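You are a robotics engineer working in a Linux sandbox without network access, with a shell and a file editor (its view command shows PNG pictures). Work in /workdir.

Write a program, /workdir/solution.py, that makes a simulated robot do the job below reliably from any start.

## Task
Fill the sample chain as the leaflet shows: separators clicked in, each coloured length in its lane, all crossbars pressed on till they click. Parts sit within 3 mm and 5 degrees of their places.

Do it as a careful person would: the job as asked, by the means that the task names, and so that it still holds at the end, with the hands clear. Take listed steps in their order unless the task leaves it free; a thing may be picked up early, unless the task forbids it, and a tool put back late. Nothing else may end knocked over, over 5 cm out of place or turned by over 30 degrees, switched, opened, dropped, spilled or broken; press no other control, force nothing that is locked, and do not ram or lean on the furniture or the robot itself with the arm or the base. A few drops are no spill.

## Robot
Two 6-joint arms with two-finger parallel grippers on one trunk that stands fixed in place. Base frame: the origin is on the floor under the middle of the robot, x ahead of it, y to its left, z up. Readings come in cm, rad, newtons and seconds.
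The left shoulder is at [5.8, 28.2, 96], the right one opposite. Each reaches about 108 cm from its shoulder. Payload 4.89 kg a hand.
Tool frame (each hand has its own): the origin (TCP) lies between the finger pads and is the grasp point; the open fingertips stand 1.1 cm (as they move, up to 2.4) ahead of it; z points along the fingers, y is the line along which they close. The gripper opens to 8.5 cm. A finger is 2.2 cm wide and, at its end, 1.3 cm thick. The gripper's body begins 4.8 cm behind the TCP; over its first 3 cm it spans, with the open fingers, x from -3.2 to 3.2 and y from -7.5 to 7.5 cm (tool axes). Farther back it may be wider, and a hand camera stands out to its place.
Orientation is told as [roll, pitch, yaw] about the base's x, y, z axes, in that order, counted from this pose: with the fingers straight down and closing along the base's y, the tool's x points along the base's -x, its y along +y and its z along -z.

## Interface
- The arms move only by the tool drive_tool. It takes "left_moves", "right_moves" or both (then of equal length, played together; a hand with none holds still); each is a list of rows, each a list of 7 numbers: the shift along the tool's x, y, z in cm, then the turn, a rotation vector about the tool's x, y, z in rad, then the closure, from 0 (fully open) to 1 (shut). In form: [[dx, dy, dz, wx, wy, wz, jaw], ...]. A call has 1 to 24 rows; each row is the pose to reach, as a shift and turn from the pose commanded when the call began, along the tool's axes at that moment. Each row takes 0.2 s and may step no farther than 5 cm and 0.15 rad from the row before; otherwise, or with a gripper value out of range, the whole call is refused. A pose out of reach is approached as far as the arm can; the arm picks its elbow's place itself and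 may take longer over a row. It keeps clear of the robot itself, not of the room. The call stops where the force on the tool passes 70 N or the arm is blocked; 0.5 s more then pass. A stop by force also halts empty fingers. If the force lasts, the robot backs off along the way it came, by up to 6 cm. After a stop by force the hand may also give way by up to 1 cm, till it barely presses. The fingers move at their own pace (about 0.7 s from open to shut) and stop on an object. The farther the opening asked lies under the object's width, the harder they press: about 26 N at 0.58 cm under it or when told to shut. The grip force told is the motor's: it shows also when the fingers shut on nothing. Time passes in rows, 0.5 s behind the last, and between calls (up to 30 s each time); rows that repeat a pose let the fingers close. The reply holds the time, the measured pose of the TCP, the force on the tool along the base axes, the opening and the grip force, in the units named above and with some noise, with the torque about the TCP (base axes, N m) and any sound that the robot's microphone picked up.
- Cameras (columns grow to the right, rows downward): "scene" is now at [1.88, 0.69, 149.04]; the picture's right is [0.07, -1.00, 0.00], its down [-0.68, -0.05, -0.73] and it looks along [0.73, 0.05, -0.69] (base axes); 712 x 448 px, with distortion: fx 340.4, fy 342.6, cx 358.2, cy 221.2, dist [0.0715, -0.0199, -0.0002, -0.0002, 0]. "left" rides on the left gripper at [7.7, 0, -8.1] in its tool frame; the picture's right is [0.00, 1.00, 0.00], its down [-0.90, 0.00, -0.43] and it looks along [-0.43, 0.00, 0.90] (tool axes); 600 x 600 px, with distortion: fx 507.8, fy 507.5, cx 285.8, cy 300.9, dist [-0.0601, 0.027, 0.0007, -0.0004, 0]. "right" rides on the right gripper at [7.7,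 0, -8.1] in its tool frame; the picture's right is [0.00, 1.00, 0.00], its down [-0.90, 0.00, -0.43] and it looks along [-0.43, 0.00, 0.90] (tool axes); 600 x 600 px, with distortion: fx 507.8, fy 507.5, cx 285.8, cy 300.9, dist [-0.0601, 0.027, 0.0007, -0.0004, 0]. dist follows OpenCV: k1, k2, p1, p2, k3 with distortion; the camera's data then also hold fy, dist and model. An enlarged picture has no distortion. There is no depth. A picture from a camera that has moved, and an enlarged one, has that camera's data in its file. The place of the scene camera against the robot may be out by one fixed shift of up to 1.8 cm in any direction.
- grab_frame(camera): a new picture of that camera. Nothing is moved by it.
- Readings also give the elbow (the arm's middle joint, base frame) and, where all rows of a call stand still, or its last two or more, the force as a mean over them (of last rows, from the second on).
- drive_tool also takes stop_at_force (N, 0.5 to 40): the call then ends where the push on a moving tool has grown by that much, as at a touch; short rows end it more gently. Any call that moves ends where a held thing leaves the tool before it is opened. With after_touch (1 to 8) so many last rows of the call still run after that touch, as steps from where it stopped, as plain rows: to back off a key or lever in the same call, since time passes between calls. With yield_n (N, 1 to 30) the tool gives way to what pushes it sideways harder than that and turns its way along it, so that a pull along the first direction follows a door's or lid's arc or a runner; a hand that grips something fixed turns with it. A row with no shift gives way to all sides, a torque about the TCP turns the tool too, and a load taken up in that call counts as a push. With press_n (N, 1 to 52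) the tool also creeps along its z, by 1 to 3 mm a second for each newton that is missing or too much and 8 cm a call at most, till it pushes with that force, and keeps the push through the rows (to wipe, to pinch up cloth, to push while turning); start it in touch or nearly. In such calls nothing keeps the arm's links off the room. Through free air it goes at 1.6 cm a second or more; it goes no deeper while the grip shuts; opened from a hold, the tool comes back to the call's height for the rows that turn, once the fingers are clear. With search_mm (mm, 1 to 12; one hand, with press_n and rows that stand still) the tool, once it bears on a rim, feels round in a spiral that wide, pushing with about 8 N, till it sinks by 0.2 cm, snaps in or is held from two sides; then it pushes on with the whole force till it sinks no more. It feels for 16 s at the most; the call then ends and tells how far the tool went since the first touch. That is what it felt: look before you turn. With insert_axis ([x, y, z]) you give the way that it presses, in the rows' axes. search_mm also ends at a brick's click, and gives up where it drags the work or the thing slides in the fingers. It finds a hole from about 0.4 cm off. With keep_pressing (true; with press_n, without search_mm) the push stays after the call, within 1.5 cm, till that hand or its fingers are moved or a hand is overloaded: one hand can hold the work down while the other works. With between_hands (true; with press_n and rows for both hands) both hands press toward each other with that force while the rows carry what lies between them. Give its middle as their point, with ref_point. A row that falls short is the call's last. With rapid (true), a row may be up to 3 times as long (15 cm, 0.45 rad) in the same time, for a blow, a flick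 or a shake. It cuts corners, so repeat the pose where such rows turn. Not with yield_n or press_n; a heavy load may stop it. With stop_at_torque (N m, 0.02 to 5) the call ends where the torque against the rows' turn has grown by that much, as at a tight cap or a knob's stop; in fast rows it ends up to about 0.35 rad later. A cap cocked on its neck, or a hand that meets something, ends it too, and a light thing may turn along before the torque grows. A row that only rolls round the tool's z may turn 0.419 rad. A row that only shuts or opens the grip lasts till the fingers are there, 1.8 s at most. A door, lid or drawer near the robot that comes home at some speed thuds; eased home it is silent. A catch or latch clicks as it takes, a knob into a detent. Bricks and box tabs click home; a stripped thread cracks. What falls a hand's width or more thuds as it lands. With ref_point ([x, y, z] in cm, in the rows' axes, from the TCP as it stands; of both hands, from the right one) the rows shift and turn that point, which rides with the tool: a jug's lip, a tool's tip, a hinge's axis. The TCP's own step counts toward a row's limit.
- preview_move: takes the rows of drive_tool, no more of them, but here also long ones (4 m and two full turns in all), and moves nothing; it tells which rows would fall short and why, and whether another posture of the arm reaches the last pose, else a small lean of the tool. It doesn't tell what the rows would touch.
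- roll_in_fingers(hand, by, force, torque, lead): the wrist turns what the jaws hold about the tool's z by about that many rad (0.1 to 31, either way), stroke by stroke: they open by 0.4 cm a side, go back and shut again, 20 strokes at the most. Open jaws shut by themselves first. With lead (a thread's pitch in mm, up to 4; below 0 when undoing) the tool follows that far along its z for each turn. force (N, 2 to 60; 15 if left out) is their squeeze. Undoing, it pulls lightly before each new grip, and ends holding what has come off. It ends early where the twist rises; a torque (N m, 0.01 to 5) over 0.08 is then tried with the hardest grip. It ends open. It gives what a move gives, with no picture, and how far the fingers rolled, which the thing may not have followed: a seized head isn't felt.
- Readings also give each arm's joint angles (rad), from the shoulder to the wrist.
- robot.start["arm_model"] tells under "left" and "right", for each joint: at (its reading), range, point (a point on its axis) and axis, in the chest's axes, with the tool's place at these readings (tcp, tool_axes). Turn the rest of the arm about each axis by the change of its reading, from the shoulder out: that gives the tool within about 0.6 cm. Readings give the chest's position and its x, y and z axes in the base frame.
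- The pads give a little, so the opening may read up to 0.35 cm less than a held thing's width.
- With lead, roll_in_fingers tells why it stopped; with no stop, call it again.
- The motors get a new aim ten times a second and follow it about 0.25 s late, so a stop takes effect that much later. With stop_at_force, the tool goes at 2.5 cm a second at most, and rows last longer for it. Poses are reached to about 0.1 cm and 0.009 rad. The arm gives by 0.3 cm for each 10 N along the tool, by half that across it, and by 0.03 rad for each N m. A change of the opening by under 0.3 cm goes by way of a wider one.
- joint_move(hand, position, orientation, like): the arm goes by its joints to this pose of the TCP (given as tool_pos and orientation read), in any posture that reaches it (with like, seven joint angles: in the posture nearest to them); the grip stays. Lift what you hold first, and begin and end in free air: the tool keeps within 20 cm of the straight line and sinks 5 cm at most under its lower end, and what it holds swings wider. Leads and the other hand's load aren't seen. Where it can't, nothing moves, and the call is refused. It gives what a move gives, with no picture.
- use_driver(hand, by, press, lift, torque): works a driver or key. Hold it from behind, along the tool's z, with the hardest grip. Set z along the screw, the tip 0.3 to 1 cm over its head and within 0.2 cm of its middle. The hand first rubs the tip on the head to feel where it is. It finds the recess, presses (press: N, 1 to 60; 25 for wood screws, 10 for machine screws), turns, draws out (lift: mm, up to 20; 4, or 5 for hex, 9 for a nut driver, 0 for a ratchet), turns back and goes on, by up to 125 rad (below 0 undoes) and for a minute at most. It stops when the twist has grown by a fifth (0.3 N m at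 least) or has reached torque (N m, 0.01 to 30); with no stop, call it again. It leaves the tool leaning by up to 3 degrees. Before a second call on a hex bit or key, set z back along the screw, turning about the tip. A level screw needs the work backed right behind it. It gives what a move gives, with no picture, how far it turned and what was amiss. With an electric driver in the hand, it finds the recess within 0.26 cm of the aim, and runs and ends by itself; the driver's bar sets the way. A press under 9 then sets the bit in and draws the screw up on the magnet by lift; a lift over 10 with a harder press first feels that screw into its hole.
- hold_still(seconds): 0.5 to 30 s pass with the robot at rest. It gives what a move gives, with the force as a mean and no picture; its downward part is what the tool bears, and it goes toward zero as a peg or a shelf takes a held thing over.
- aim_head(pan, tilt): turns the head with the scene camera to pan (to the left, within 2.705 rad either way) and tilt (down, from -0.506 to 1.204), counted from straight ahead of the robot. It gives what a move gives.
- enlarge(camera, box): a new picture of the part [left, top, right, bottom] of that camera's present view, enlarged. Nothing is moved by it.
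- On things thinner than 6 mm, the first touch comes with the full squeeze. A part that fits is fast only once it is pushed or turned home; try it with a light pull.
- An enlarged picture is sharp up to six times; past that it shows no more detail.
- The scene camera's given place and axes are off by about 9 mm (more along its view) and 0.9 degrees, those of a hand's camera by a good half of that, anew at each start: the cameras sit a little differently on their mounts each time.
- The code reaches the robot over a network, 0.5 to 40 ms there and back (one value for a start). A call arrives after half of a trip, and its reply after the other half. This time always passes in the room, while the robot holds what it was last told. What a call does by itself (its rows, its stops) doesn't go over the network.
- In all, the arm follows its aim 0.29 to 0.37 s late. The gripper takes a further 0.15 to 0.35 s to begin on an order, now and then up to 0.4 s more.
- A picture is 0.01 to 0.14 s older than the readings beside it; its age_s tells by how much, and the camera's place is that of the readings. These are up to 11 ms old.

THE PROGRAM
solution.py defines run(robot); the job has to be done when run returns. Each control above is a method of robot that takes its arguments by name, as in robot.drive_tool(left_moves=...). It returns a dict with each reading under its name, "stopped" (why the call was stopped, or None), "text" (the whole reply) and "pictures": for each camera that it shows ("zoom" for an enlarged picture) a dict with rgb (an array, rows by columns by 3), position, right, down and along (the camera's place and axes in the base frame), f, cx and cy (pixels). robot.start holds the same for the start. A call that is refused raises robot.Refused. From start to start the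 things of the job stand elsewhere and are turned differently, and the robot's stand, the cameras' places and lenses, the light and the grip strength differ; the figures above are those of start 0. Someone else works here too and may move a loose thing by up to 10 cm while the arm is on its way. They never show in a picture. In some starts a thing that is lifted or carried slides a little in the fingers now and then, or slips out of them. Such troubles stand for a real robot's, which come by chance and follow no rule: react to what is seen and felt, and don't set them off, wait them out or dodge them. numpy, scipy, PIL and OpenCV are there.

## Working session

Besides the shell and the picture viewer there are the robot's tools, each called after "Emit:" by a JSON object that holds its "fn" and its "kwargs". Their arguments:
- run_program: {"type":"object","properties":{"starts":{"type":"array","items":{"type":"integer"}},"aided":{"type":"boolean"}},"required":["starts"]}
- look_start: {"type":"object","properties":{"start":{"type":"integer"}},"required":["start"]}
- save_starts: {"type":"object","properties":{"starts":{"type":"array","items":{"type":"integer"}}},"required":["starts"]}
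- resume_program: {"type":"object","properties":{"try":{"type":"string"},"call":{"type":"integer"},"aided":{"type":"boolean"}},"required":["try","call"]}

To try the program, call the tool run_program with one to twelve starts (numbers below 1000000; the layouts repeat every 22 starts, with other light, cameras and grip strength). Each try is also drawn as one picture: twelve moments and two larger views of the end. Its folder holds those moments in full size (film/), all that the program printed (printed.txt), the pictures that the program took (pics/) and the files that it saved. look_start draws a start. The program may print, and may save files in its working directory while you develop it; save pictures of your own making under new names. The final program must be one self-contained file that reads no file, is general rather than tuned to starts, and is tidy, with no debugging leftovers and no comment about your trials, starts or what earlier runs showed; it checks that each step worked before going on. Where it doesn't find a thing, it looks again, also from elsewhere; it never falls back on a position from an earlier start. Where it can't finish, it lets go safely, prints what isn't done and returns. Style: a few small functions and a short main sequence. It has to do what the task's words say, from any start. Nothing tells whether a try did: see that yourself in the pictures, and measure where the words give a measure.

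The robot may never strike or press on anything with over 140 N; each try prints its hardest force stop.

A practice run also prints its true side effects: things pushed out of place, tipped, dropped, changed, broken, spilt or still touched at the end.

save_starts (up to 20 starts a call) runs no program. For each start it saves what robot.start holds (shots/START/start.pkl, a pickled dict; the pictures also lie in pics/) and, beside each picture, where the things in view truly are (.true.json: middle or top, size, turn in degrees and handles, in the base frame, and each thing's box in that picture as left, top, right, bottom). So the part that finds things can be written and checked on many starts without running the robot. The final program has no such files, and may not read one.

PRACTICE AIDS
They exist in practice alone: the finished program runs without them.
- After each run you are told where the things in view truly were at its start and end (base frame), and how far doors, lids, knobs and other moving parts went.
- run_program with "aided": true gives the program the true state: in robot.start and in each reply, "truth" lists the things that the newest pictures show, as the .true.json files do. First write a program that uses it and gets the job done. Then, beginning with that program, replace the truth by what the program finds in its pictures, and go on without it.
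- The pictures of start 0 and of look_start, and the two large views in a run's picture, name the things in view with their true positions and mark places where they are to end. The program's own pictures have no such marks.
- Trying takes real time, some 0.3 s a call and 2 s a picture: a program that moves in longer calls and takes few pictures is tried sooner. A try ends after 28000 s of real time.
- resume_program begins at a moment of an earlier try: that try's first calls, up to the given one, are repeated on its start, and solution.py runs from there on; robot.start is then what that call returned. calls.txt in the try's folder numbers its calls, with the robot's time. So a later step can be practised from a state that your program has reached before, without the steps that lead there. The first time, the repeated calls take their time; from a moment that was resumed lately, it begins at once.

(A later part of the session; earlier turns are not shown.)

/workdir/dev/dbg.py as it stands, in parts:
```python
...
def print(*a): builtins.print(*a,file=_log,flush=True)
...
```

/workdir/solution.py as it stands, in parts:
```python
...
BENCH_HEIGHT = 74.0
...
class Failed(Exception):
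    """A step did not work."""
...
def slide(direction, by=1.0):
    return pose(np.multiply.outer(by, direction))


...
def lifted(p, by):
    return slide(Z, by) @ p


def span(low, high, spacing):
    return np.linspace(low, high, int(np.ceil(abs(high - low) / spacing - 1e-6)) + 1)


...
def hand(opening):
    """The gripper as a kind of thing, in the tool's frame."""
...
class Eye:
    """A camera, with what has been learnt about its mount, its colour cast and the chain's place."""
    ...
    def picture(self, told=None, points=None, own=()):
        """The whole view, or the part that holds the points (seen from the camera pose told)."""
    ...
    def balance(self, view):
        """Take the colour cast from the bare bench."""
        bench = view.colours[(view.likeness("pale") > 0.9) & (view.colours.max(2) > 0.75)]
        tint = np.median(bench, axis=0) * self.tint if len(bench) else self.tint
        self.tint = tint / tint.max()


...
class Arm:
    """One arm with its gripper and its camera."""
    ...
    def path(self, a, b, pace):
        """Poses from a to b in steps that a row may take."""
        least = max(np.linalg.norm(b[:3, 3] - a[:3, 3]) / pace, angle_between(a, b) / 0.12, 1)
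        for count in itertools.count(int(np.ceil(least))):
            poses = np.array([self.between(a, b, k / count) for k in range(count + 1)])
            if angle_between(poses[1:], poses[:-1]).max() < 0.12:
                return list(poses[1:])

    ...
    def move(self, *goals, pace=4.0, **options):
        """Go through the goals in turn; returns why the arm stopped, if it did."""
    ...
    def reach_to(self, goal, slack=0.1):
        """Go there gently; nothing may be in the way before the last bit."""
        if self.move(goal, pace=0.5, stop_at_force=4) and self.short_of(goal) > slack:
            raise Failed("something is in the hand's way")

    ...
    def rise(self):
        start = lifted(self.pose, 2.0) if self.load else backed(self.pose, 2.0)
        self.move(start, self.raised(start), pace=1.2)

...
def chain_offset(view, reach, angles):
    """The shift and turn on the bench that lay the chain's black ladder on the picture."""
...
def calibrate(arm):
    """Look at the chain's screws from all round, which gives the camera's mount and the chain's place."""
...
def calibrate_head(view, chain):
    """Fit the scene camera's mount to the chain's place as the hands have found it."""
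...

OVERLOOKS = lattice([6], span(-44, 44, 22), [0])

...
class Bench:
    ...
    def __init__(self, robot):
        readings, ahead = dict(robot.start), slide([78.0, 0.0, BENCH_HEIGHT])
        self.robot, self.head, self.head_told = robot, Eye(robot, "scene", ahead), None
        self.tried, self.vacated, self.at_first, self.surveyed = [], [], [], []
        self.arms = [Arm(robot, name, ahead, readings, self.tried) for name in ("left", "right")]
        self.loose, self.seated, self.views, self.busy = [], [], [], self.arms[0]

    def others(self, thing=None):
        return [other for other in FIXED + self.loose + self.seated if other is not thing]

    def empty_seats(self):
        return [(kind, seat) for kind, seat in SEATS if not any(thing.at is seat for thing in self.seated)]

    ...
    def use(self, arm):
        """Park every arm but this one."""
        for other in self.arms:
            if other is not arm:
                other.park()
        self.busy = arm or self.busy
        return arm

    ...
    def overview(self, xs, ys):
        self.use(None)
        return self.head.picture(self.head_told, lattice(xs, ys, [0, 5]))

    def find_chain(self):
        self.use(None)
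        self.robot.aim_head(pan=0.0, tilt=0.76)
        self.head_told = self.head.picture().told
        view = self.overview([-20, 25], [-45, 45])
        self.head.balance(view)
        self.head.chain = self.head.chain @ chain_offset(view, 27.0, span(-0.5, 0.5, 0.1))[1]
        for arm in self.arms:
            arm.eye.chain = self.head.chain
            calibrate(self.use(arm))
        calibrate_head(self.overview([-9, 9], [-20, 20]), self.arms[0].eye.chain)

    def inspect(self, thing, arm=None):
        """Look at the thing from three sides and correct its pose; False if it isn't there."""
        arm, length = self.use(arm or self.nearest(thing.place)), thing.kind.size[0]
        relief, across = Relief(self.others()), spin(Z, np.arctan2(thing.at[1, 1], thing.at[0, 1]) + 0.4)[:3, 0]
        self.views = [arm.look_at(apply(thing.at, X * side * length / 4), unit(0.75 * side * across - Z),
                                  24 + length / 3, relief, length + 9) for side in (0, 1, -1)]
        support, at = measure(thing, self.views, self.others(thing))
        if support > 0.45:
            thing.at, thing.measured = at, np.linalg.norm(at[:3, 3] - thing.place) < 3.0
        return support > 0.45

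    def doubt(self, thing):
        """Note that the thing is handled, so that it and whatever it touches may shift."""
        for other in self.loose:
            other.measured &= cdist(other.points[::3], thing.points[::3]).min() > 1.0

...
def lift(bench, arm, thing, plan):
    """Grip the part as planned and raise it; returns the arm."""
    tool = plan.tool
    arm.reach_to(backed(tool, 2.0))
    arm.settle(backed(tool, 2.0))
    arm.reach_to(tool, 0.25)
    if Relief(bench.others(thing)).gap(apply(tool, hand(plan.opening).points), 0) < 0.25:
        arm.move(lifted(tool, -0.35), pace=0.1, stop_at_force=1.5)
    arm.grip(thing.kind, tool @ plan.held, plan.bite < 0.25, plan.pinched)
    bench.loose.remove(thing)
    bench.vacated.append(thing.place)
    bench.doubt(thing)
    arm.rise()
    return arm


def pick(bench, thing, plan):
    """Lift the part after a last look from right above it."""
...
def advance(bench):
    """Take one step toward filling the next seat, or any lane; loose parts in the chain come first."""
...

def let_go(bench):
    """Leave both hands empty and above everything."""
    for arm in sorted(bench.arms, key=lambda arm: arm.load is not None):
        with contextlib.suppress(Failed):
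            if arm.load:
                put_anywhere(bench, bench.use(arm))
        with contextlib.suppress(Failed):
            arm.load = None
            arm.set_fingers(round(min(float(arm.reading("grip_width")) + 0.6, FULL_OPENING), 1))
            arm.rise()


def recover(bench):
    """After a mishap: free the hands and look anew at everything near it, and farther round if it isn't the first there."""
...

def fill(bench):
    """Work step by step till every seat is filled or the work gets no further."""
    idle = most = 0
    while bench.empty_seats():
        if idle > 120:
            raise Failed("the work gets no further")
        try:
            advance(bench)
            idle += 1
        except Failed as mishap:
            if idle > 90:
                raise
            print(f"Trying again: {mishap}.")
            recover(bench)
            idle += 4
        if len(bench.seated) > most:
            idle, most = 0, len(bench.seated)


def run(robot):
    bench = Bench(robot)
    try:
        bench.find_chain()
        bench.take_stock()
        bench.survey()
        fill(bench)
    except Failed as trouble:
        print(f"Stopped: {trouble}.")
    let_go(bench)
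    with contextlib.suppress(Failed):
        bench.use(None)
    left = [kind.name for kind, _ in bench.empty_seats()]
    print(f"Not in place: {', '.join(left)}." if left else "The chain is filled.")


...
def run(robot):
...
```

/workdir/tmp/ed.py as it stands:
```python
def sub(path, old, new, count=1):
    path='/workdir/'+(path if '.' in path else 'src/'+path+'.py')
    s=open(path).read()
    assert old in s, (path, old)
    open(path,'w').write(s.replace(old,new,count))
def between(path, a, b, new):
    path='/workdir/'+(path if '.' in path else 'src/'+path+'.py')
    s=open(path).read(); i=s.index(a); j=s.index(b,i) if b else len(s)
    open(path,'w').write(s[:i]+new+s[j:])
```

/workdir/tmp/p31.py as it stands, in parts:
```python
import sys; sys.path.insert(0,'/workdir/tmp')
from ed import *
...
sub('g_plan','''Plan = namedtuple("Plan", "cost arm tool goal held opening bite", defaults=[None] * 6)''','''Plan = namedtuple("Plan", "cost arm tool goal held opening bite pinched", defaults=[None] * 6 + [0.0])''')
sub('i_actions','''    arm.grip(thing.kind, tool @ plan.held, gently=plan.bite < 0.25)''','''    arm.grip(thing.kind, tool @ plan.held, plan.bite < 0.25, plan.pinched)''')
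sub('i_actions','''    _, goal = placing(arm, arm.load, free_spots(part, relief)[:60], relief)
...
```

```bash
cd /workdir; cut -c1-230 runs/029_start102/log.txt
```

```text
  #218 pick fit separator sup 0.77 step [ 0.01  0.01  0.   -0.    0.   -0.  ] T:err [-0.08  0.02  0.01] yaw -63.0 tilt 0
 #218 PICK left separator cost 0.25 open 3.6 toolz [ 0.18  0.09 -0.98] held [-0.08  0.    1.  ] -> (-0.66 2.89 4.16 | yaw 5 xz -0.30 yz 0.00 zz 0.96) bite 1.48 from (3.81 26.96 3.91 | yaw 27 xz -0.00 yz 0.00 zz 1.00) tooly [-0.45 
   #224 grip w 2.00 f 29 tool [ 3.67 26.86  4.89] held [0.02 0.02 1.  ]
 #225 put_down
   #228 t506 l {'stop_at_force': 1.5} at [-0.47  2.85  5.09] load [-0.6   2.85  4.1 ] F [ 0.  -0.1  0.5] w 2.0 None stopped in row 11 (left hand): the force on the tool changed by as much as was asked; the commanded pose now l
#230 t509 real 35 cpu 3 rss 145 ADVANCE separator [ 0.  -5.6  4.3] seated 1
 #237 measure l separator sup 1.96 (1.65 3.21 1.22 | yaw 32 xz 1.00 yz 0.03 zz -0.07) moved 2.60 10.2s T:err [-0.07  0.03  0.03] yaw -84.0 tilt 94
#237 t524 real 56 cpu 15 rss 206 ADVANCE separator [ 0.  -5.6  4.3] seated 1
 #237 DRAG left separator at (-0.54 3.05 4.07 | yaw 180 xz 0.00 yz 0.00 zz -1.00) by [ 3.63 -0.19  0.  ]
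   #240 t544 l {'stop_at_force': 2} at [-0.57  2.98  4.12] load None F [-0.6 -0.5  0.5] w 0.0 None stopped in row 12 (left hand): the force on the tool changed by as much as was asked; the commanded pose now l
#244 t553 real 69 cpu 15 rss 206 ADVANCE separator [ 0.  -5.6  4.3] seated 1
 #254 measure r separator sup 1.40 (4.93 2.90 1.20 | yaw 6 xz 1.00 yz 0.01 zz -0.07) moved 1.51 9.9s T:err [-0.04 -0.1   0.  ] yaw -90.0 tilt 94
#254 t585 real 97 cpu 27 rss 212 ADVANCE separator [ 0.  -5.6  4.3] seated 1
 #254 DRAG left separator at (3.34 2.90 4.04 | yaw 180 xz 0.00 yz 0.00 zz -1.00) by [-1.93 -0.1   0.  ]
   #259 t612 l {'stop_at_force': 2} at [3.32 2.89 4.08] load None F [-0.4 -0.3 -0.1] w 0.0 None stopped in row 11 (left hand): the force on the tool changed by as much as was asked; the commanded pose now l
#262 t618 real 114 cpu 28 rss 212 ADVANCE separator [ 0.  -5.6  4.3] seated 1
 #272 measure r separator sup 1.57 (4.08 2.83 1.19 | yaw 2 xz 1.00 yz 0.00 zz -0.08) moved 0.09 9.3s T:err [-0.08 -0.05  0.01] yaw -91.0 tilt 94
#272 t650 real 144 cpu 39 rss 214 ADVANCE separator [ 0.  -5.6  4.3] seated 1
 #273 PICK right separator cost 0.00 open 1.5 toolz [ 0.2   0.   -0.98] held [-0.05 -2.75  3.16] -> None bite 0.15 from (4.08 2.83 1.19 | yaw 2 xz 1.00 yz 0.00 zz -0.08) tooly [-0.98  0.01 -0.2 ]
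   #279 t671 r {'stop_at_force': 1.5} at [0.76 2.86 3.77] load None F [-0.3 -0.7  1.4] w 1.55 None stopped in row 3 (right hand): the force on the tool changed by as much as was asked; the commanded pose now l
   #280 grip gently w 0.69 f 24 tool [0.81 2.87 3.85] held [ 0.03 -2.69  3.24]
Trying again: the separator slipped out.
 #281 let_go
#290 find green length x1
  candidate 0.86 (12.10 3.60 2.00 | yaw 84 xz 0.00 yz 0.00 zz 1.00)
 #297 measure l green length sup 0.96 (12.05 3.26 2.19 | yaw 84 xz -0.00 yz 0.00 zz 1.00) moved 0.39 4.2s T:err [-0.08 -0.02  0.19] yaw -96.0 tilt 0
  candidate 0.33 (10.30 -15.00 2.00 | yaw 84 xz 0.00 yz 0.00 zz 1.00)
  candidate 0.31 (13.90 22.20 2.00 | yaw 84 xz 0.00 yz 0.00 zz 1.00)
  candidate 0.14 (11.50 -19.20 2.00 | yaw 91 xz 0.00 yz 0.00 zz 1.00)
#297 find rack x1
  candidate 0.41 (17.00 3.00 0.40 | yaw 82 xz 0.00 yz 0.00 zz 1.00)
 #304 measure l rack sup 0.72 (17.41 2.79 0.40 | yaw 84 xz 0.00 yz 0.00 zz 1.00) moved 0.46 0.9s T:err [-0.02  0.08  0.05] yaw -96.0 tilt 0
  candidate 0.16 (8.50 3.50 0.40 | yaw 85 xz 0.00 yz 0.00 zz 1.00)
  candidate 0.10 (16.50 -11.00 0.40 | yaw 92 xz 0.00 yz 0.00 zz 1.00)
  candidate 0.06 (25.00 -3.50 0.40 | yaw 174 xz 0.00 yz 0.00 zz 1.00)
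#310 find separator x2
  candidate 0.69 (1.60 2.30 2.80 | yaw 0 xz 0.00 yz 0.00 zz 1.00)
 #316 measure l separator sup 1.28 (1.85 0.30 2.94 | yaw 2 xz 0.00 yz 0.92 zz 0.39) moved 2.02 8.9s T:err [-0.02  0.04 -0.19] yaw -89.0 tilt 67
  candidate 0.11 (1.70 -0.70 2.80 | yaw 0 xz 0.00 yz 0.00 zz 1.00)
  candidate 0.04 (6.00 12.00 2.80 | yaw 0 xz 0.00 yz 0.00 zz 1.00)
  candidate 0.04 (1.60 5.30 2.80 | yaw 0 xz 0.00 yz 0.00 zz 1.00)
  candidate 0.03 (5.20 14.90 2.80 | yaw 0 xz 0.00 yz 0.00 zz 1.00)
#321 find separator x1
  candidate 0.14 (7.00 14.10 2.80 | yaw 0 xz 0.00 yz 0.00 zz 1.00)
  candidate 0.12 (2.20 8.70 2.80 | yaw 0 xz 0.00 yz 0.00 zz 1.00)
  candidate 0.08 (3.90 24.80 2.80 | yaw 0 xz 0.00 yz 0.00 zz 1.00)
  candidate 0.08 (6.80 17.10 2.80 | yaw 0 xz 0.00 yz 0.00 zz 1.00)
#329 find separator x1
  candidate 0.01 (1.70 0.00 2.80 | yaw 0 xz 0.00 yz 0.00 zz 1.00)
  candidate 0.00 (15.60 -9.20 2.80 | yaw 0 xz 0.00 yz 0.00 zz 1.00)
  candidate 0.00 (10.00 -6.70 2.80 | yaw 0 xz 0.00 yz 0.00 zz 1.00)
  candidate 0.00 (15.90 -28.80 2.80 | yaw 0 xz 0.00 yz 0.00 zz 1.00)
#334 find separator x1
  candidate 0.42 (10.90 59.10 2.80 | yaw 0 xz 0.00 yz 0.00 zz 1.00)
 #342 measure l separator sup -0.00 (7.95 61.51 6.60 | yaw 34 xz -0.06 yz 0.00 zz 1.00) moved 5.38 8.5s T:err [ 6.6  29.54  2.71] yaw -63.0 tilt 0
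  candidate 0.27 (8.60 51.30 2.80 | yaw 0 xz 0.00 yz 0.00 zz 1.00)
 #350 measure l separator sup -0.00 (11.05 48.55 6.65 | yaw 44 xz -0.00 yz -0.00 zz 1.00) moved 5.33 10.4s T:err [-0.82 17.46  2.75] yaw -63.0 tilt 0
  candidate 0.10 (8.00 59.90 2.80 | yaw 0 xz 0.00 yz 0.00 zz 1.00)
  candidate 0.06 (7.60 55.80 2.80 | yaw 0 xz 0.00 yz 0.00 zz 1.00)
#356 find separator x1
  candidate 0.03 (6.00 -28.00 2.80 | yaw 0 xz 0.00 yz 0.00 zz 1.00)
  candidate 0.02 (7.20 -38.40 2.80 | yaw 0 xz 0.00 yz 0.00 zz 1.00)
  candidate 0.01 (15.10 -37.80 2.80 | yaw 0 xz 0.00 yz 0.00 zz 1.00)
  candidate 0.01 (12.80 -30.40 2.80 | yaw 0 xz 0.00 yz 0.00 zz 1.00)
#356 t858 real 286 cpu 82 rss 278 ADVANCE separator [ 0.  -5.6  4.3] seated 1
  #359 pick fit separator sup 0.76 step [ 0.05 -0.    0.01 -0.   -0.01 -0.  ] T:err [ 0.04  0.04 -0.19] yaw -89.0 tilt 67
 #359 PICK left separator cost 4.37 open 2.1 toolz [ 0.13  0.4  -0.91] held [-1.83  0.    1.52] -> (-3.00 22.00 3.20 | yaw 90 xz 0.00 yz 0.00 zz 1.00) bite 0.45 from (1.90 0.29 2.94 | yaw 1 xz 0.00 yz 0.92 zz 0.39) tooly [0.98 0.1
   #365 grip w 0.37 f 25 tool [1.42 1.42 5.05] held [-1.89 -0.02  1.54]
 #366 put_down
   #369 t890 l {'stop_at_force': 1.5} at [-5.44 22.02  3.01] load [-3.01 22.    3.23] F [ 0.8 -0.2  0.8] w 0.37 None stopped in row 11 (left hand): the force on the tool changed by as much as was asked; the commanded pose now l
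#371 t893 real 305 cpu 83 rss 278 ADVANCE separator [ 0.  -5.6  4.3] seated 1
 #378 measure l separator sup 1.62 (1.27 31.97 4.03 | yaw 27 xz -0.01 yz -0.00 zz 1.00) moved 0.13 9.5s T:err [-0.02  0.03  0.13] yaw -63.0 tilt 0
#378 t911 real 326 cpu 94 rss 278 ADVANCE separator [ 0.  -5.6  4.3] seated 1
 #385 measure l separator sup 1.56 (11.85 31.02 4.00 | yaw -153 xz 0.00 yz -0.01 zz 1.00) moved 0.10 9.5s T:err [-0.03 -0.05  0.1 ] yaw -63.0 tilt 0
#385 t934 real 348 cpu 105 rss 278 ADVANCE separator [ 0.  -5.6  4.3] seated 1
  #387 pick fit separator sup 0.81 step [-0.01  0.   -0.    0.    0.   -0.  ] T:err [-0.03  0.03  0.13] yaw -63.0 tilt 0
 #387 PICK left separator cost 0.01 open 3.6 toolz [-0.01 -0.01 -1.  ] held [-0.   0.   0.8] -> (0.00 -5.60 4.30 | yaw 0 xz 0.00 yz 0.00 zz 1.00) bite 1.60 from (1.26 31.97 4.03 | yaw 26 xz -0.01 yz -0.00 zz 1.00) tooly [-0.44  0.
   #393 grip w 2.00 f 29 tool [ 1.19 31.93  4.81] held [-0.09  0.01  0.78]
   #400 t969 l {'press_n': 14, 'search_mm': 4} at [-0.06 -5.57  5.19] load [ 0.03 -5.59  4.41] F [-0.6 -0.3 -0.1] w 2.0 snap stopped in row 4 (left hand): it sank and bears again, or is held from two sides; the commanded pose is n
#402 t972 real 367 cpu 107 rss 278 ADVANCE separator [-2.6 -5.6  4.3] seated 2
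  #404 pick fit separator sup 0.86 step [ 0.04 -0.04 -0.    0.   -0.    0.  ] T:err [-0.08 -0.03  0.1 ] yaw -63.0 tilt 0
 #404 PICK left separator cost 0.01 open 3.6 toolz [-0.    0.01 -1.  ] held [ 0.  -0.   0.8] -> (-2.60 -5.60 4.30 | yaw 180 xz 0.00 yz 0.00 zz 1.00) bite 1.60 from (11.80 31.05 4.00 | yaw -153 xz 0.00 yz -0.01 zz 1.00) tooly [-0.4
   #409 grip w 2.02 f 28 tool [11.8  31.    4.84] held [-0.01  0.04  0.84]
   #416 t996 l {'press_n': 14, 'search_mm': 4} at [-2.61 -5.6   5.45] load [-2.59 -5.6   4.61] F [-0.4 -0.2  2.5] w 2.02 snap stopped in row 4 (left hand): it sank and bears again, or is held from two sides; the commanded pose is 
#418 t999 real 382 cpu 108 rss 278 ADVANCE separator [2.6 5.6 4.3] seated 3
 #425 measure l separator sup 1.66 (7.81 29.05 4.03 | yaw 27 xz -0.01 yz -0.01 zz 1.00) moved 0.15 10.3s T:err [-0.08  0.07  0.13] yaw -63.0 tilt 0
#425 t1015 real 403 cpu 119 rss 278 ADVANCE separator [2.6 5.6 4.3] seated 3
  #427 pick fit separator sup 0.77 step [-0.   -0.01 -0.    0.   -0.   -0.  ] T:err [-0.08  0.07  0.13] yaw -63.0 tilt 0
 #427 PICK left separator cost 0.01 open 3.6 toolz [-0.   -0.01 -1.  ] held [-0.   0.   0.8] -> (2.60 5.60 4.30 | yaw 0 xz 0.00 yz 0.00 zz 1.00) bite 1.60 from (7.81 29.04 4.03 | yaw 27 xz -0.01 yz -0.01 zz 1.00) tooly [-0.45  0.8
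   #433 grip w 2.00 f 29 tool [ 7.81 29.07  4.83] held [ 0.02 -0.02  0.8 ]
   #440 t1051 l {'press_n': 14, 'search_mm': 4} at [2.56 5.62 5.23] load [2.54 5.62 4.43] F [-0.5  1.   1.6] w 2.0 snap stopped in row 4 (left hand): it sank and bears again, or is held from two sides; the commanded pose is now th
#442 t1054 real 421 cpu 120 rss 278 ADVANCE separator [0.  5.6 4.3] seated 4
 #450 measure l separator sup 0.73 (-3.30 22.08 3.16 | yaw -91 xz -0.00 yz 0.01 zz 1.00) moved 0.31 10.0s T:err [ 0.   -0.02 -0.04] yaw -1.0 tilt 0
#450 t1071 real 442 cpu 131 rss 278 ADVANCE separator [0.  5.6 4.3] seated 4
  #452 pick fit separator sup 0.81 step [ 0.19 -0.06  0.   -0.    0.    0.  ] T:err [-0.06 -0.21 -0.04] yaw -1.0 tilt 0
 #452 PICK left separator cost 0.08 open 3.6 toolz [ 0.01  0.   -1.  ] held [ 0.  -0.   0.8] -> (0.00 5.60 4.30 | yaw 180 xz 0.00 yz 0.00 zz 1.00) bite 1.60 from (-3.36 21.89 3.16 | yaw -91 xz -0.00 yz 0.01 zz 1.00) tooly [-1.    
   #458 grip w 2.00 f 29 tool [-3.5  21.91  3.93] held [ 0.02 -0.13  0.77]
   #465 t1108 l {'press_n': 14, 'search_mm': 4} at [-0.15  5.59  5.01] load [-0.17  5.59  4.24] F [ 0.6 -0.2  1. ] w 2.0 snap stopped in row 4 (left hand): it sank and bears again, or is held from two sides; the commanded pose is 
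#467 t1110 real 460 cpu 132 rss 278 ADVANCE separator [-2.6  5.6  4.3] seated 5
Trying again: no separator could be found or reached.
 #467 let_go
#474 find green length x1
  candidate 0.92 (12.10 3.30 2.00 | yaw 84 xz 0.00 yz 0.00 zz 1.00)
 #481 measure l green length sup 0.93 (12.05 3.29 2.19 | yaw 84 xz 0.00 yz 0.00 zz 1.00) moved 0.20 4.7s T:err [-0.08  0.01  0.19] yaw -96.0 tilt 0
  candidate 0.39 (13.90 21.90 2.00 | yaw 84 xz 0.00 yz 0.00 zz 1.00)
  candidate 0.21 (10.00 -15.90 2.00 | yaw 84 xz 0.00 yz 0.00 zz 1.00)
  candidate 0.18 (16.00 26.70 2.00 | yaw 78 xz 0.00 yz 0.00 zz 1.00)
#481 find rack x1
  candidate 0.33 (17.00 2.50 0.40 | yaw 85 xz 0.00 yz 0.00 zz 1.00)
 #488 measure l rack sup 0.71 (17.38 2.59 0.40 | yaw 84 xz -0.00 yz 0.00 zz 1.00) moved 0.39 1.0s T:err [-0.05 -0.12  0.05] yaw -96.0 tilt 0
  candidate 0.16 (8.50 3.50 0.40 | yaw 85 xz 0.00 yz 0.00 zz 1.00)
  candidate 0.12 (25.00 -3.50 0.40 | yaw 176 xz 0.00 yz 0.00 zz 1.00)
  candidate 0.06 (26.00 6.50 0.40 | yaw 171 xz 0.00 yz 0.00 zz 1.00)
#494 find separator x1
  candidate 0.19 (2.30 3.40 2.80 | yaw 0 xz 0.00 yz 0.00 zz 1.00)
 #500 measure l separator sup 0.00 (3.23 4.96 0.40 | yaw 91 xz 0.50 yz 0.86 zz 0.01) moved 3.01 10.0s T:err [-0.98 -0.69 -2.31] yaw -90.0 tilt 0
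  candidate 0.16 (-0.70 3.40 2.80 | yaw 0 xz 0.00 yz 0.00 zz 1.00)
 #508 measure l separator sup 0.35 (-2.56 6.62 3.90 | yaw -173 xz 0.09 yz 0.42 zz 0.90) moved 3.88 10.4s T:err [-2.62  0.31 -0.25] yaw -90.0 tilt 0
  candidate 0.04 (6.10 11.70 2.80 | yaw 0 xz 0.00 yz 0.00 zz 1.00)
  candidate 0.03 (-2.30 -3.70 2.80 | yaw 0 xz 0.00 yz 0.00 zz 1.00)
#513 find separator x1
  candidate 0.13 (11.80 29.00 2.80 | yaw 0 xz 0.00 yz 0.00 zz 1.00)
  candidate 0.13 (1.30 29.90 2.80 | yaw 0 xz 0.00 yz 0.00 zz 1.00)
  candidate 0.10 (7.90 26.90 2.80 | yaw 0 xz 0.00 yz 0.00 zz 1.00)
  candidate 0.08 (3.90 24.80 2.80 | yaw 0 xz 0.00 yz 0.00 zz 1.00)
#521 find separator x1
  candidate 0.24 (-2.70 -7.80 2.80 | yaw 0 xz 0.00 yz 0.00 zz 1.00)
 #531 measure l separator sup -0.00 (-5.33 -10.54 3.09 | yaw 11 xz -0.06 yz 0.37 zz -0.93) moved 3.81 6.7s T:err [-2.84 -4.34  1.87] yaw -90.0 tilt 0
  candidate 0.19 (0.30 -7.80 2.80 | yaw 0 xz 0.00 yz 0.00 zz 1.00)
 #538 measure l separator sup 0.00 (0.79 -6.22 0.11 | yaw 92 xz 0.48 yz 0.88 zz 0.02) moved 3.16 6.4s T:err [-0.88 -0.66 -2.63] yaw -89.0 tilt 0
  candidate 0.01 (-1.20 -10.40 2.80 | yaw 0 xz 0.00 yz 0.00 zz 1.00)
  candidate 0.01 (-1.20 -5.20 2.80 | yaw 0 xz 0.00 yz 0.00 zz 1.00)
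#543 find separator x1
  candidate 0.41 (10.90 59.10 2.80 | yaw 0 xz 0.00 yz 0.00 zz 1.00)
 #551 measure l separator sup -0.00 (13.50 56.50 6.60 | yaw 30 xz 0.00 yz 0.00 zz 1.00) moved 5.29 6.9s T:err [13.71 47.28  3.4 ] yaw -179.0 tilt 76
  candidate 0.26 (8.50 51.40 2.80 | yaw 0 xz 0.00 yz 0.00 zz 1.00)
 #559 measure l separator sup -0.00 (12.34 52.69 4.80 | yaw 116 xz -0.00 yz 1.00 zz 0.00) moved 4.52 6.6s T:err [11.11 42.78  3.2 ] yaw -179.0 tilt 76
  candidate 0.11 (8.00 59.90 2.80 | yaw 0 xz 0.00 yz 0.00 zz 1.00)
  candidate 0.06 (7.50 55.90 2.80 | yaw 0 xz 0.00 yz 0.00 zz 1.00)
#564 find separator x1
  candidate 0.03 (6.20 -28.80 2.80 | yaw 0 xz 0.00 yz 0.00 zz 1.00)
  candidate 0.02 (13.70 -39.10 2.80 | yaw 0 xz 0.00 yz 0.00 zz 1.00)
  candidate 0.01 (6.40 -31.80 2.80 | yaw 0 xz 0.00 yz 0.00 zz 1.00)
  candidate 0.01 (6.60 -36.20 2.80 | yaw 0 xz 0.00 yz 0.00 zz 1.00)
#564 t1351 real 640 cpu 195 rss 286 ADVANCE separator [-2.6  5.6  4.3] seated 5
Trying again: no separator could be found or reached.
 #564 let_go
#570 find tray x1
  candidate 0.82 (6.50 -35.00 0.40 | yaw 8 xz 0.00 yz 0.00 zz 1.00)
 #577 measure r tray sup 0.71 (6.15 -34.93 0.40 | yaw 6 xz 0.00 yz -0.00 zz 1.00) moved 0.36 0.5s T:err [ 0.02 -0.04  0.  ] yaw -84.0 tilt 0
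  candidate 0.20 (19.00 -32.50 0.40 | yaw 15 xz 0.00 yz 0.00 zz 1.00)
  candidate 0.15 (12.00 -28.00 0.40 | yaw 95 xz 0.00 yz 0.00 zz 1.00)
  candidate 0.13 (1.00 -29.50 0.40 | yaw 87 xz 0.00 yz 0.00 zz 1.00)
#577 find crossbar x1
  candidate 0.79 (6.40 -31.80 1.30 | yaw 96 xz 0.00 yz 0.00 zz 1.00)
 #584 measure r crossbar sup 0.81 (6.44 -32.51 2.40 | yaw 96 xz -0.00 yz 0.00 zz 1.00) moved 1.31 2.7s T:err [ 0.02 -0.12  0.05] yaw 6.0 tilt 0
  candidate 0.23 (-1.70 -18.90 1.30 | yaw 179 xz 0.00 yz 0.00 zz 1.00)
  candidate 0.08 (4.00 -32.40 1.30 | yaw 138 xz 0.00 yz 0.00 zz 1.00)
  candidate 0.06 (21.70 -38.10 1.30 | yaw 138 xz 0.00 yz 0.00 zz 1.00)
#589 find separator x1
  candidate 0.04 (6.20 -28.20 2.80 | yaw 0 xz 0.00 yz 0.00 zz 1.00)
  candidate 0.03 (4.70 -37.70 2.80 | yaw 0 xz 0.00 yz 0.00 zz 1.00)
  candidate 0.02 (4.30 -40.70 2.80 | yaw 0 xz 0.00 yz 0.00 zz 1.00)
  candidate 0.01 (7.70 -37.70 2.80 | yaw 0 xz 0.00 yz 0.00 zz 1.00)
#594 find separator x1
  candidate 0.26 (-2.70 -7.80 2.80 | yaw 0 xz 0.00 yz 0.00 zz 1.00)
 #604 measure l separator sup -0.00 (-5.09 -9.28 5.99 | yaw -0 xz -0.27 yz 0.73 zz 0.62) moved 4.25 8.1s T:err [-2.84 -2.46  2.29] yaw -90.0 tilt 0
  candidate 0.19 (0.30 -7.80 2.80 | yaw 0 xz 0.00 yz 0.00 zz 1.00)
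 #611 measure l separator sup 0.13 (-2.31 -6.43 4.19 | yaw -3 xz 0.01 yz 0.26 zz 0.97) moved 3.25 8.5s T:err [ 0.26 -0.42 -0.06] yaw -90.0 tilt 0
  candidate 0.01 (-1.20 -5.20 2.80 | yaw 0 xz 0.00 yz 0.00 zz 1.00)
  candidate 0.01 (-1.20 -10.40 2.80 | yaw 0 xz 0.00 yz 0.00 zz 1.00)
#616 find separator x1
  candidate 0.19 (2.30 3.40 2.80 | yaw 0 xz 0.00 yz 0.00 zz 1.00)
 #622 measure l separator sup 0.00 (3.24 4.97 0.40 | yaw 91 xz 0.50 yz 0.86 zz 0.01) moved 3.02 7.9s T:err [-0.97 -0.68 -2.31] yaw -90.0 tilt 0
  candidate 0.16 (-0.70 3.50 2.80 | yaw 0 xz 0.00 yz 0.00 zz 1.00)
 #630 measure l separator sup 0.19 (-2.44 6.58 3.89 | yaw -176 xz 0.08 yz 0.43 zz 0.90) moved 3.70 8.3s T:err [-2.53  0.27 -0.25] yaw -90.0 tilt 0
  candidate 0.05 (6.00 -11.40 2.80 | yaw 0 xz 0.00 yz 0.00 zz 1.00)
  candidate 0.04 (5.40 14.00 2.80 | yaw 0 xz 0.00 yz 0.00 zz 1.00)
#635 find separator x1
  candidate 0.10 (11.80 28.90 2.80 | yaw 0 xz 0.00 yz 0.00 zz 1.00)
  candidate 0.10 (1.40 29.80 2.80 | yaw 0 xz 0.00 yz 0.00 zz 1.00)
  candidate 0.10 (7.90 26.90 2.80 | yaw 0 xz 0.00 yz 0.00 zz 1.00)
  candidate 0.08 (3.90 24.90 2.80 | yaw 0 xz 0.00 yz 0.00 zz 1.00)
#640 find separator x1
  candidate 0.39 (11.00 59.20 2.80 | yaw 0 xz 0.00 yz 0.00 zz 1.00)
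 #648 measure l separator sup -0.00 (8.12 61.67 6.60 | yaw 33 xz -0.04 yz 0.00 zz 1.00) moved 5.37 7.9s T:err [ 8.28 52.43  3.4 ] yaw -179.0 tilt 76
  candidate 0.29 (8.60 51.20 2.80 | yaw 0 xz 0.00 yz 0.00 zz 1.00)
 #656 measure l separator sup -0.00 (11.10 48.50 6.63 | yaw 44 xz -0.00 yz -0.00 zz 1.00) moved 5.31 8.4s T:err [11.31 39.28  3.43] yaw -179.0 tilt 76
  candidate 0.12 (8.10 60.00 2.80 | yaw 0 xz 0.00 yz 0.00 zz 1.00)
  candidate 0.04 (8.90 57.00 2.80 | yaw 0 xz 0.00 yz 0.00 zz 1.00)
#656 t1559 real 803 cpu 256 rss 287 ADVANCE separator [-2.6  5.6  4.3] seated 5
Traceback (most recent call last):
  File "solution.py", line 1684, in run
    try: globals().get('experiment',_run)(r)
         ~~~~~~~~~~~~~~~~~~~~~~~~~~~~~~~~^^^
  File "solution.py", line 1717, in experiment
    try: fill(bench)
         ~~~~^^^^^^^
  File "solution.py", line 1563, in fill
    advance(bench)
    ~~~~~~~^^^^^^^
  File "solution.py", line 1622, in w
    pre=before(*a,**k) if before else None
        ~~~~~~^^^^^^^^
  File "solution.py", line 1662, in _adv
    if _time.time()-_T0>_S.get('maxreal',3500): raise RuntimeError('real time (dev)')
                                                ^^^^^^^^^^^^^^^^^^^^^^^^^^^^^^^^^^^^^
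RuntimeError: real time (dev)

END #656 real 803 cpu 256 rss 287
```

```bash
cd /workdir; sed -n 278,284p runs/029_start102/calls.txt | cut -c1-420; python3 - <<'EOF'
import glob,re
rows=[]
for f in sorted(glob.glob('runs/0[12]*/log.txt')):
    L=open(f).read()
    A=[(float(t),int(s),float(r)) for t,r,s in re.findall(r'#\d+ t(\d+) real (\d+) .*ADVANCE .* seated (\d+)',L)]
    if not A: continue
    best=A[0][1]; t0=A[0][0]; gaps=[]; n=0
    for t,s,r in A:
        n+=1
        if s>best: gaps.append((t-t0,n,s)); best=s; t0=t; n=0
    if gaps: rows.append((max(gaps),f.split('/')[1],best,A[-1][0]-t0,A[-1][0],A[-1][2]))
for r in sorted(rows,reverse=True)[:14]: print(r)
EOF
```

```text
278 669.5 s drive_tool
279 670.7 s drive_tool
280 672.4 s drive_tool
281 674.0 s drive_tool
282 675.7 s drive_tool
283 677.0 s drive_tool
284 678.5 s drive_tool
((1778.0, 48, 3), '024_start78', 4, 118.0, 2743.0, 3611.0)
((1592.0, 14, 1), '016_start0', 14, 229.0, 2984.0, 4132.0)
((916.0, 25, 5), '021_start6', 5, 872.0, 2699.0, 3092.0)
((895.0, 20, 10), '025_start92', 14, 26.0, 2777.0, 3109.0)
((856.0, 21, 1), '024_start66', 5, 205.0, 2418.0, 3645.0)
((784.0, 21, 5), '024_start64', 5, 547.0, 2359.0, 3624.0)
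((723.0, 23, 1), '024_start73', 5, 343.0, 2062.0, 2943.0)
((664.0, 5, 2), '024_start72', 5, 330.0, 2708.0, 3576.0)
((633.0, 23, 10), '025_start93', 14, 29.0, 2058.0, 2511.0)
((633.0, 14, 3), '023_start63', 14, 27.0, 1799.0, 2295.0)
((627.0, 7, 5), '024_start68', 5, 358.0, 2327.0, 3357.0)
((550.0, 11, 3), '024_start65', 5, 301.0, 2034.0, 3094.0)
((531.0, 15, 4), '024_start67', 5, 247.0, 1975.0, 3105.0)
((510.0, 13, 5), '021_start15', 5, 951.0, 2475.0, 2993.0)
```

```bash
cd /workdir; cp -r src dev/src_v11; cat tmp/ed.py; cat > tmp/e_v12.py <<'EOF'
import sys; sys.path.insert(0,'/workdir/tmp')
from ed import *
between('z_main','def fill(bench):','def run(robot):','''def fill(bench):
    """Work step by step till every seat is filled or the work gets no further."""
    most, since = 0, bench.time
    while bench.empty_seats():
        if bench.time > since + PATIENCE:
            raise Failed("the work gets no further")
        try:
            advance(bench)
        except Failed as mishap:
            print(f"Trying again: {mishap}.")
            recover(bench)
        if len(bench.seated) > most:
            most, since = len(bench.seated), bench.time


''')
sub('z_main','the job\n\ndef let_go','the job\n\nPATIENCE = 1800.0  # seconds without one more part in place\n\n\ndef let_go')
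sub('i_actions','''    bench.doubt(thing)
    arm.rise()
    return arm
''','''    bench.doubt(thing)
    if shallow:
        arm.move(lifted(arm.pose, 1.0), pace=0.25)
    arm.rise()
    return arm
''')
sub('i_actions','    tool = plan.tool\n    arm.reach_to(backed','    tool, shallow = plan.tool, plan.bite < 0.25\n    arm.reach_to(backed')
sub('i_actions','tool @ plan.held, plan.bite < 0.25, plan.pinched','tool @ plan.held, shallow, plan.pinched')
sub('h_bench','OVERLOOKS = lattice','AHEAD = slide([78.0, 0.0, BENCH_HEIGHT])  # the middle of the area searched for the chain, in the base frame\nOVERLOOKS = lattice')
between('h_bench','        readings, ahead = dict','    def others(','''        self.robot, self.readings = robot, dict(robot.start)
        self.head, self.head_told = Eye(robot, "scene", AHEAD), None
        self.tried, self.vacated, self.at_first, self.surveyed = [], [], [], []
        self.arms = [Arm(robot, name, AHEAD, self.readings, self.tried) for name in ("left", "right")]
        self.loose, self.seated, self.views, self.busy = [], [], [], self.arms[0]

    @property
    def time(self):
        return self.readings["time"]

''')
between('h_bench','    def find_chain(self):','    def inspect(','''    def sight_chain(self, pan, tilt):
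        """Find the chain roughly from the head, and then exactly from each hand."""
        for eye in (self.head, *(arm.eye for arm in self.arms)):
            eye.chain, eye.mount = AHEAD, np.eye(4)
        self.use(None)
        self.robot.aim_head(pan=pan, tilt=tilt)
        self.head_told = self.head.picture().told
        view = self.overview([-20, 25], [-45, 45])
        self.head.balance(view)
        self.head.chain = self.head.chain @ chain_offset(view, 27.0, span(-0.5, 0.5, 0.1))[1]
        for arm in self.arms:
            arm.eye.chain = self.head.chain
            calibrate(self.use(arm))
        calibrate_head(self.overview([-9, 9], [-20, 20]), self.arms[0].eye.chain)

    def find_chain(self):
        for pan, tilt in ((0.0, 0.76), (0.15, 0.68), (-0.15, 0.84)):
            try:
                return self.sight_chain(pan, tilt)
            except Failed as mishap:
                print(f"Looking again: {mishap}.")
        raise Failed("the chain was not found")

''')
EOF
python3 tmp/e_v12.py; python3 dev/mk.py clean; diff <(cat dev/src_v11/*.py) solution.py; python3 -m pyflakes solution.py 2>&1 | head; awk 'length>120{print FILENAME":"FNR": "length}' solution.py | wc -l; awk 'length>126{print FNR": "length}' solution.py
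```

```text
def sub(path, old, new, count=1):
    path='/workdir/'+(path if '.' in path else 'src/'+path+'.py')
    s=open(path).read()
    assert old in s, (path, old)
    open(path,'w').write(s.replace(old,new,count))
def between(path, a, b, new):
    path='/workdir/'+(path if '.' in path else 'src/'+path+'.py')
    s=open(path).read(); i=s.index(a); j=s.index(b,i) if b else len(s)
    open(path,'w').write(s[:i]+new+s[j:])
1605 lines
1100a1101
> AHEAD = slide([78.0, 0.0, BENCH_HEIGHT])  # the middle of the area searched for the chain, in the base frame
1112,1113c1113,1114
<         readings, ahead = dict(robot.start), slide([78.0, 0.0, BENCH_HEIGHT])
<         self.robot, self.head, self.head_told = robot, Eye(robot, "scene", ahead), None
---
>         self.robot, self.readings = robot, dict(robot.start)
>         self.head, self.head_told = Eye(robot, "scene", AHEAD), None
1115c1116
<         self.arms = [Arm(robot, name, ahead, readings, self.tried) for name in ("left", "right")]
---
>         self.arms = [Arm(robot, name, AHEAD, self.readings, self.tried) for name in ("left", "right")]
1117a1119,1122
>     @property
>     def time(self):
>         return self.readings["time"]
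> 
1143c1148,1151
<     def find_chain(self):
---
>     def sight_chain(self, pan, tilt):
>         """Find the chain roughly from the head, and then exactly from each hand."""
>         for eye in (self.head, *(arm.eye for arm in self.arms)):
>             eye.chain, eye.mount = AHEAD, np.eye(4)
1145c1153
<         self.robot.aim_head(pan=0.0, tilt=0.76)
---
>         self.robot.aim_head(pan=pan, tilt=tilt)
1154a1163,1170
>     def find_chain(self):
>         for pan, tilt in ((0.0, 0.76), (0.15, 0.68), (-0.15, 0.84)):
>             try:
>                 return self.sight_chain(pan, tilt)
>             except Failed as mishap:
>                 print(f"Looking again: {mishap}.")
>         raise Failed("the chain was not found")
> 
1250c1266
<     tool = plan.tool
---
>     tool, shallow = plan.tool, plan.bite < 0.25
1256c1272
<     arm.grip(thing.kind, tool @ plan.held, plan.bite < 0.25, plan.pinched)
---
>     arm.grip(thing.kind, tool @ plan.held, shallow, plan.pinched)
1259a1276,1277
>     if shallow:
>         arm.move(lifted(arm.pose, 1.0), pace=0.25)
1532a1551,1553
> PATIENCE = 1800.0  # seconds without one more part in place
> 
> 
1558c1579
<     idle = most = 0
---
>     most, since = 0, bench.time
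1560c1581
<         if idle > 120:
---
>         if bench.time > since + PATIENCE:
1564d1584
<             idle += 1
1566,1567d1585
<             if idle > 90:
<                 raise
1570d1587
<             idle += 4
1572c1589
<             idle, most = 0, len(bench.seated)
---
>             most, since = len(bench.seated), bench.time
python3.13: No module named pyflakes
21
203: 127
250: 130
268: 127
```

```bash
cd /workdir; awk 'length>120{print FILENAME":"FNR": "$0}' src/*.py; python3 - <<'EOF'
import ast,re
s=open('/workdir/solution.py').read(); t=ast.parse(s)
names=[n.name for n in ast.walk(t) if isinstance(n,(ast.FunctionDef,ast.ClassDef))]+[x.id for n in t.body if isinstance(n,ast.Assign) for tg in n.targets for x in ast.walk(tg) if isinstance(x,ast.Name)]
print([n for n in names if len(re.findall(r'\b'+n+r'\b',s))<2])
for f in ast.walk(t):
    if isinstance(f,ast.FunctionDef):
        st={x.id for x in ast.walk(f) if isinstance(x,ast.Name) and isinstance(x.ctx,ast.Store)}|{a.arg for a in f.args.args}
        ld={x.id for x in ast.walk(f) if isinstance(x,ast.Name) and isinstance(x.ctx,ast.Load)}
        u=[n for n in st-ld if not n.startswith('_') and n!='self']
        if u: print(f.name,u)
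EOF
```

```text
src/a_core.py:76:     return np.asarray(points, float) @ np.swapaxes(p[..., :3, :3], -1, -2) + (p[:, None] if p.ndim > 2 else p)[..., :3, 3]
src/b_things.py:55:                 found.append((box.mean(0) + half * (share * along + first * b + second * c), along, first * b, second * c))
src/b_things.py:107: LANES = {Kind(f"{colour} length", colour, boxes((0, 0, 34, 2 * r, -r, r)), (r + 0.55, r + 0.35, r + 0.2, r + 0.1), round=True):
src/b_things.py:154:     kind.points = np.vstack([skin(kind.shape[:2], 0.45), skin(kind.shape[2:6], 0.9), skin(kind.shape[6:] + [[-0.4], [0.4]], 1.2)])
src/b_things.py:172:         ground = origin + sum(way * (corner + self.CELL * c) for way, corner, c in zip((along_x, along_y), self.CORNER, cells))
src/b_things.py:183:         """How far the points stay above everything within the margin of them; with a margin, the backdrop counts too."""
src/c_pictures.py:138:     mask = view.sample(view.clear_of(explained, place + lattice([-40, 40], [-40, 40], [-1])), grid) * (grid[..., 0] > -15)
src/c_pictures.py:215:             change = np.linalg.solve(weighted @ rows + prior, weighted @ gaps - prior @ step_of(inverse(start) @ thing.at))
src/f_parts.py:51:     poses = slide(top[:3, 3]) @ spin(Z, np.arctan2(top[1, 0], top[0, 0])) @ spin(Y, pitch) @ spin(X, roll) @ inverse(face)
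src/f_parts.py:58:     """The part's support and pose, resting on known things if the pictures allow that; none if it is inside the chain."""
src/f_parts.py:82:             guesses += [near @ slide([0, y, 0.5]) @ spin(X, roll) for y in (-1.3, 0, 1.3) for roll in span(-1.6, 1.6, 0.8)]
src/f_parts.py:122:     blade = np.vstack([lattice([-0.2, 0.2], across, heights), lattice([0], [-1, 1], heights), lattice([0], across, [0])])
src/f_parts.py:126:         camera, pixels = apply(inverse(batch), view.pose[None, :3, 3]), view.project(apply(batch, np.vstack([points, blade])))
src/f_parts.py:165:         if not any(np.linalg.norm(at[:3, 3] - guess.place) < 0.7 and angle_between(guess.at, at @ EITHER_WAY).min() < 0.4
src/g_plan.py:94:     return cheapest(plan_pinch(arm, thing, goals, relief, *way, shares, tilts, least_bite) for arm in arms for way in ways)
src/h_bench.py:92:         """Give up what is known of the things near this place that can move; lengths in their lanes get another look."""
src/h_bench.py:104:         if not any(other.kind is thing.kind and np.linalg.norm(other.middle - thing.middle) < 1.2 for other in self.others()):
src/h_bench.py:143:         """Find the things that aren't known: near that place, from the head, from above all over, and at their seats."""
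src/i_actions.py:222:         plan = plan_grip(bench.arms, thing, free_spots(Thing(kind, np.eye(4)), relief)[:16], relief, span(-0.6, 0.6, 0.3))
src/i_actions.py:226:     return Step(plan.cost + 2, plan.arm, lambda: click_in(bench, hand_over(bench, pick(bench, thing, plan), plan.goal), seat))
src/z_main.py:21:     """After a mishap: free the hands and look anew at everything near it, and farther round if it isn't the first there."""
['run']
```

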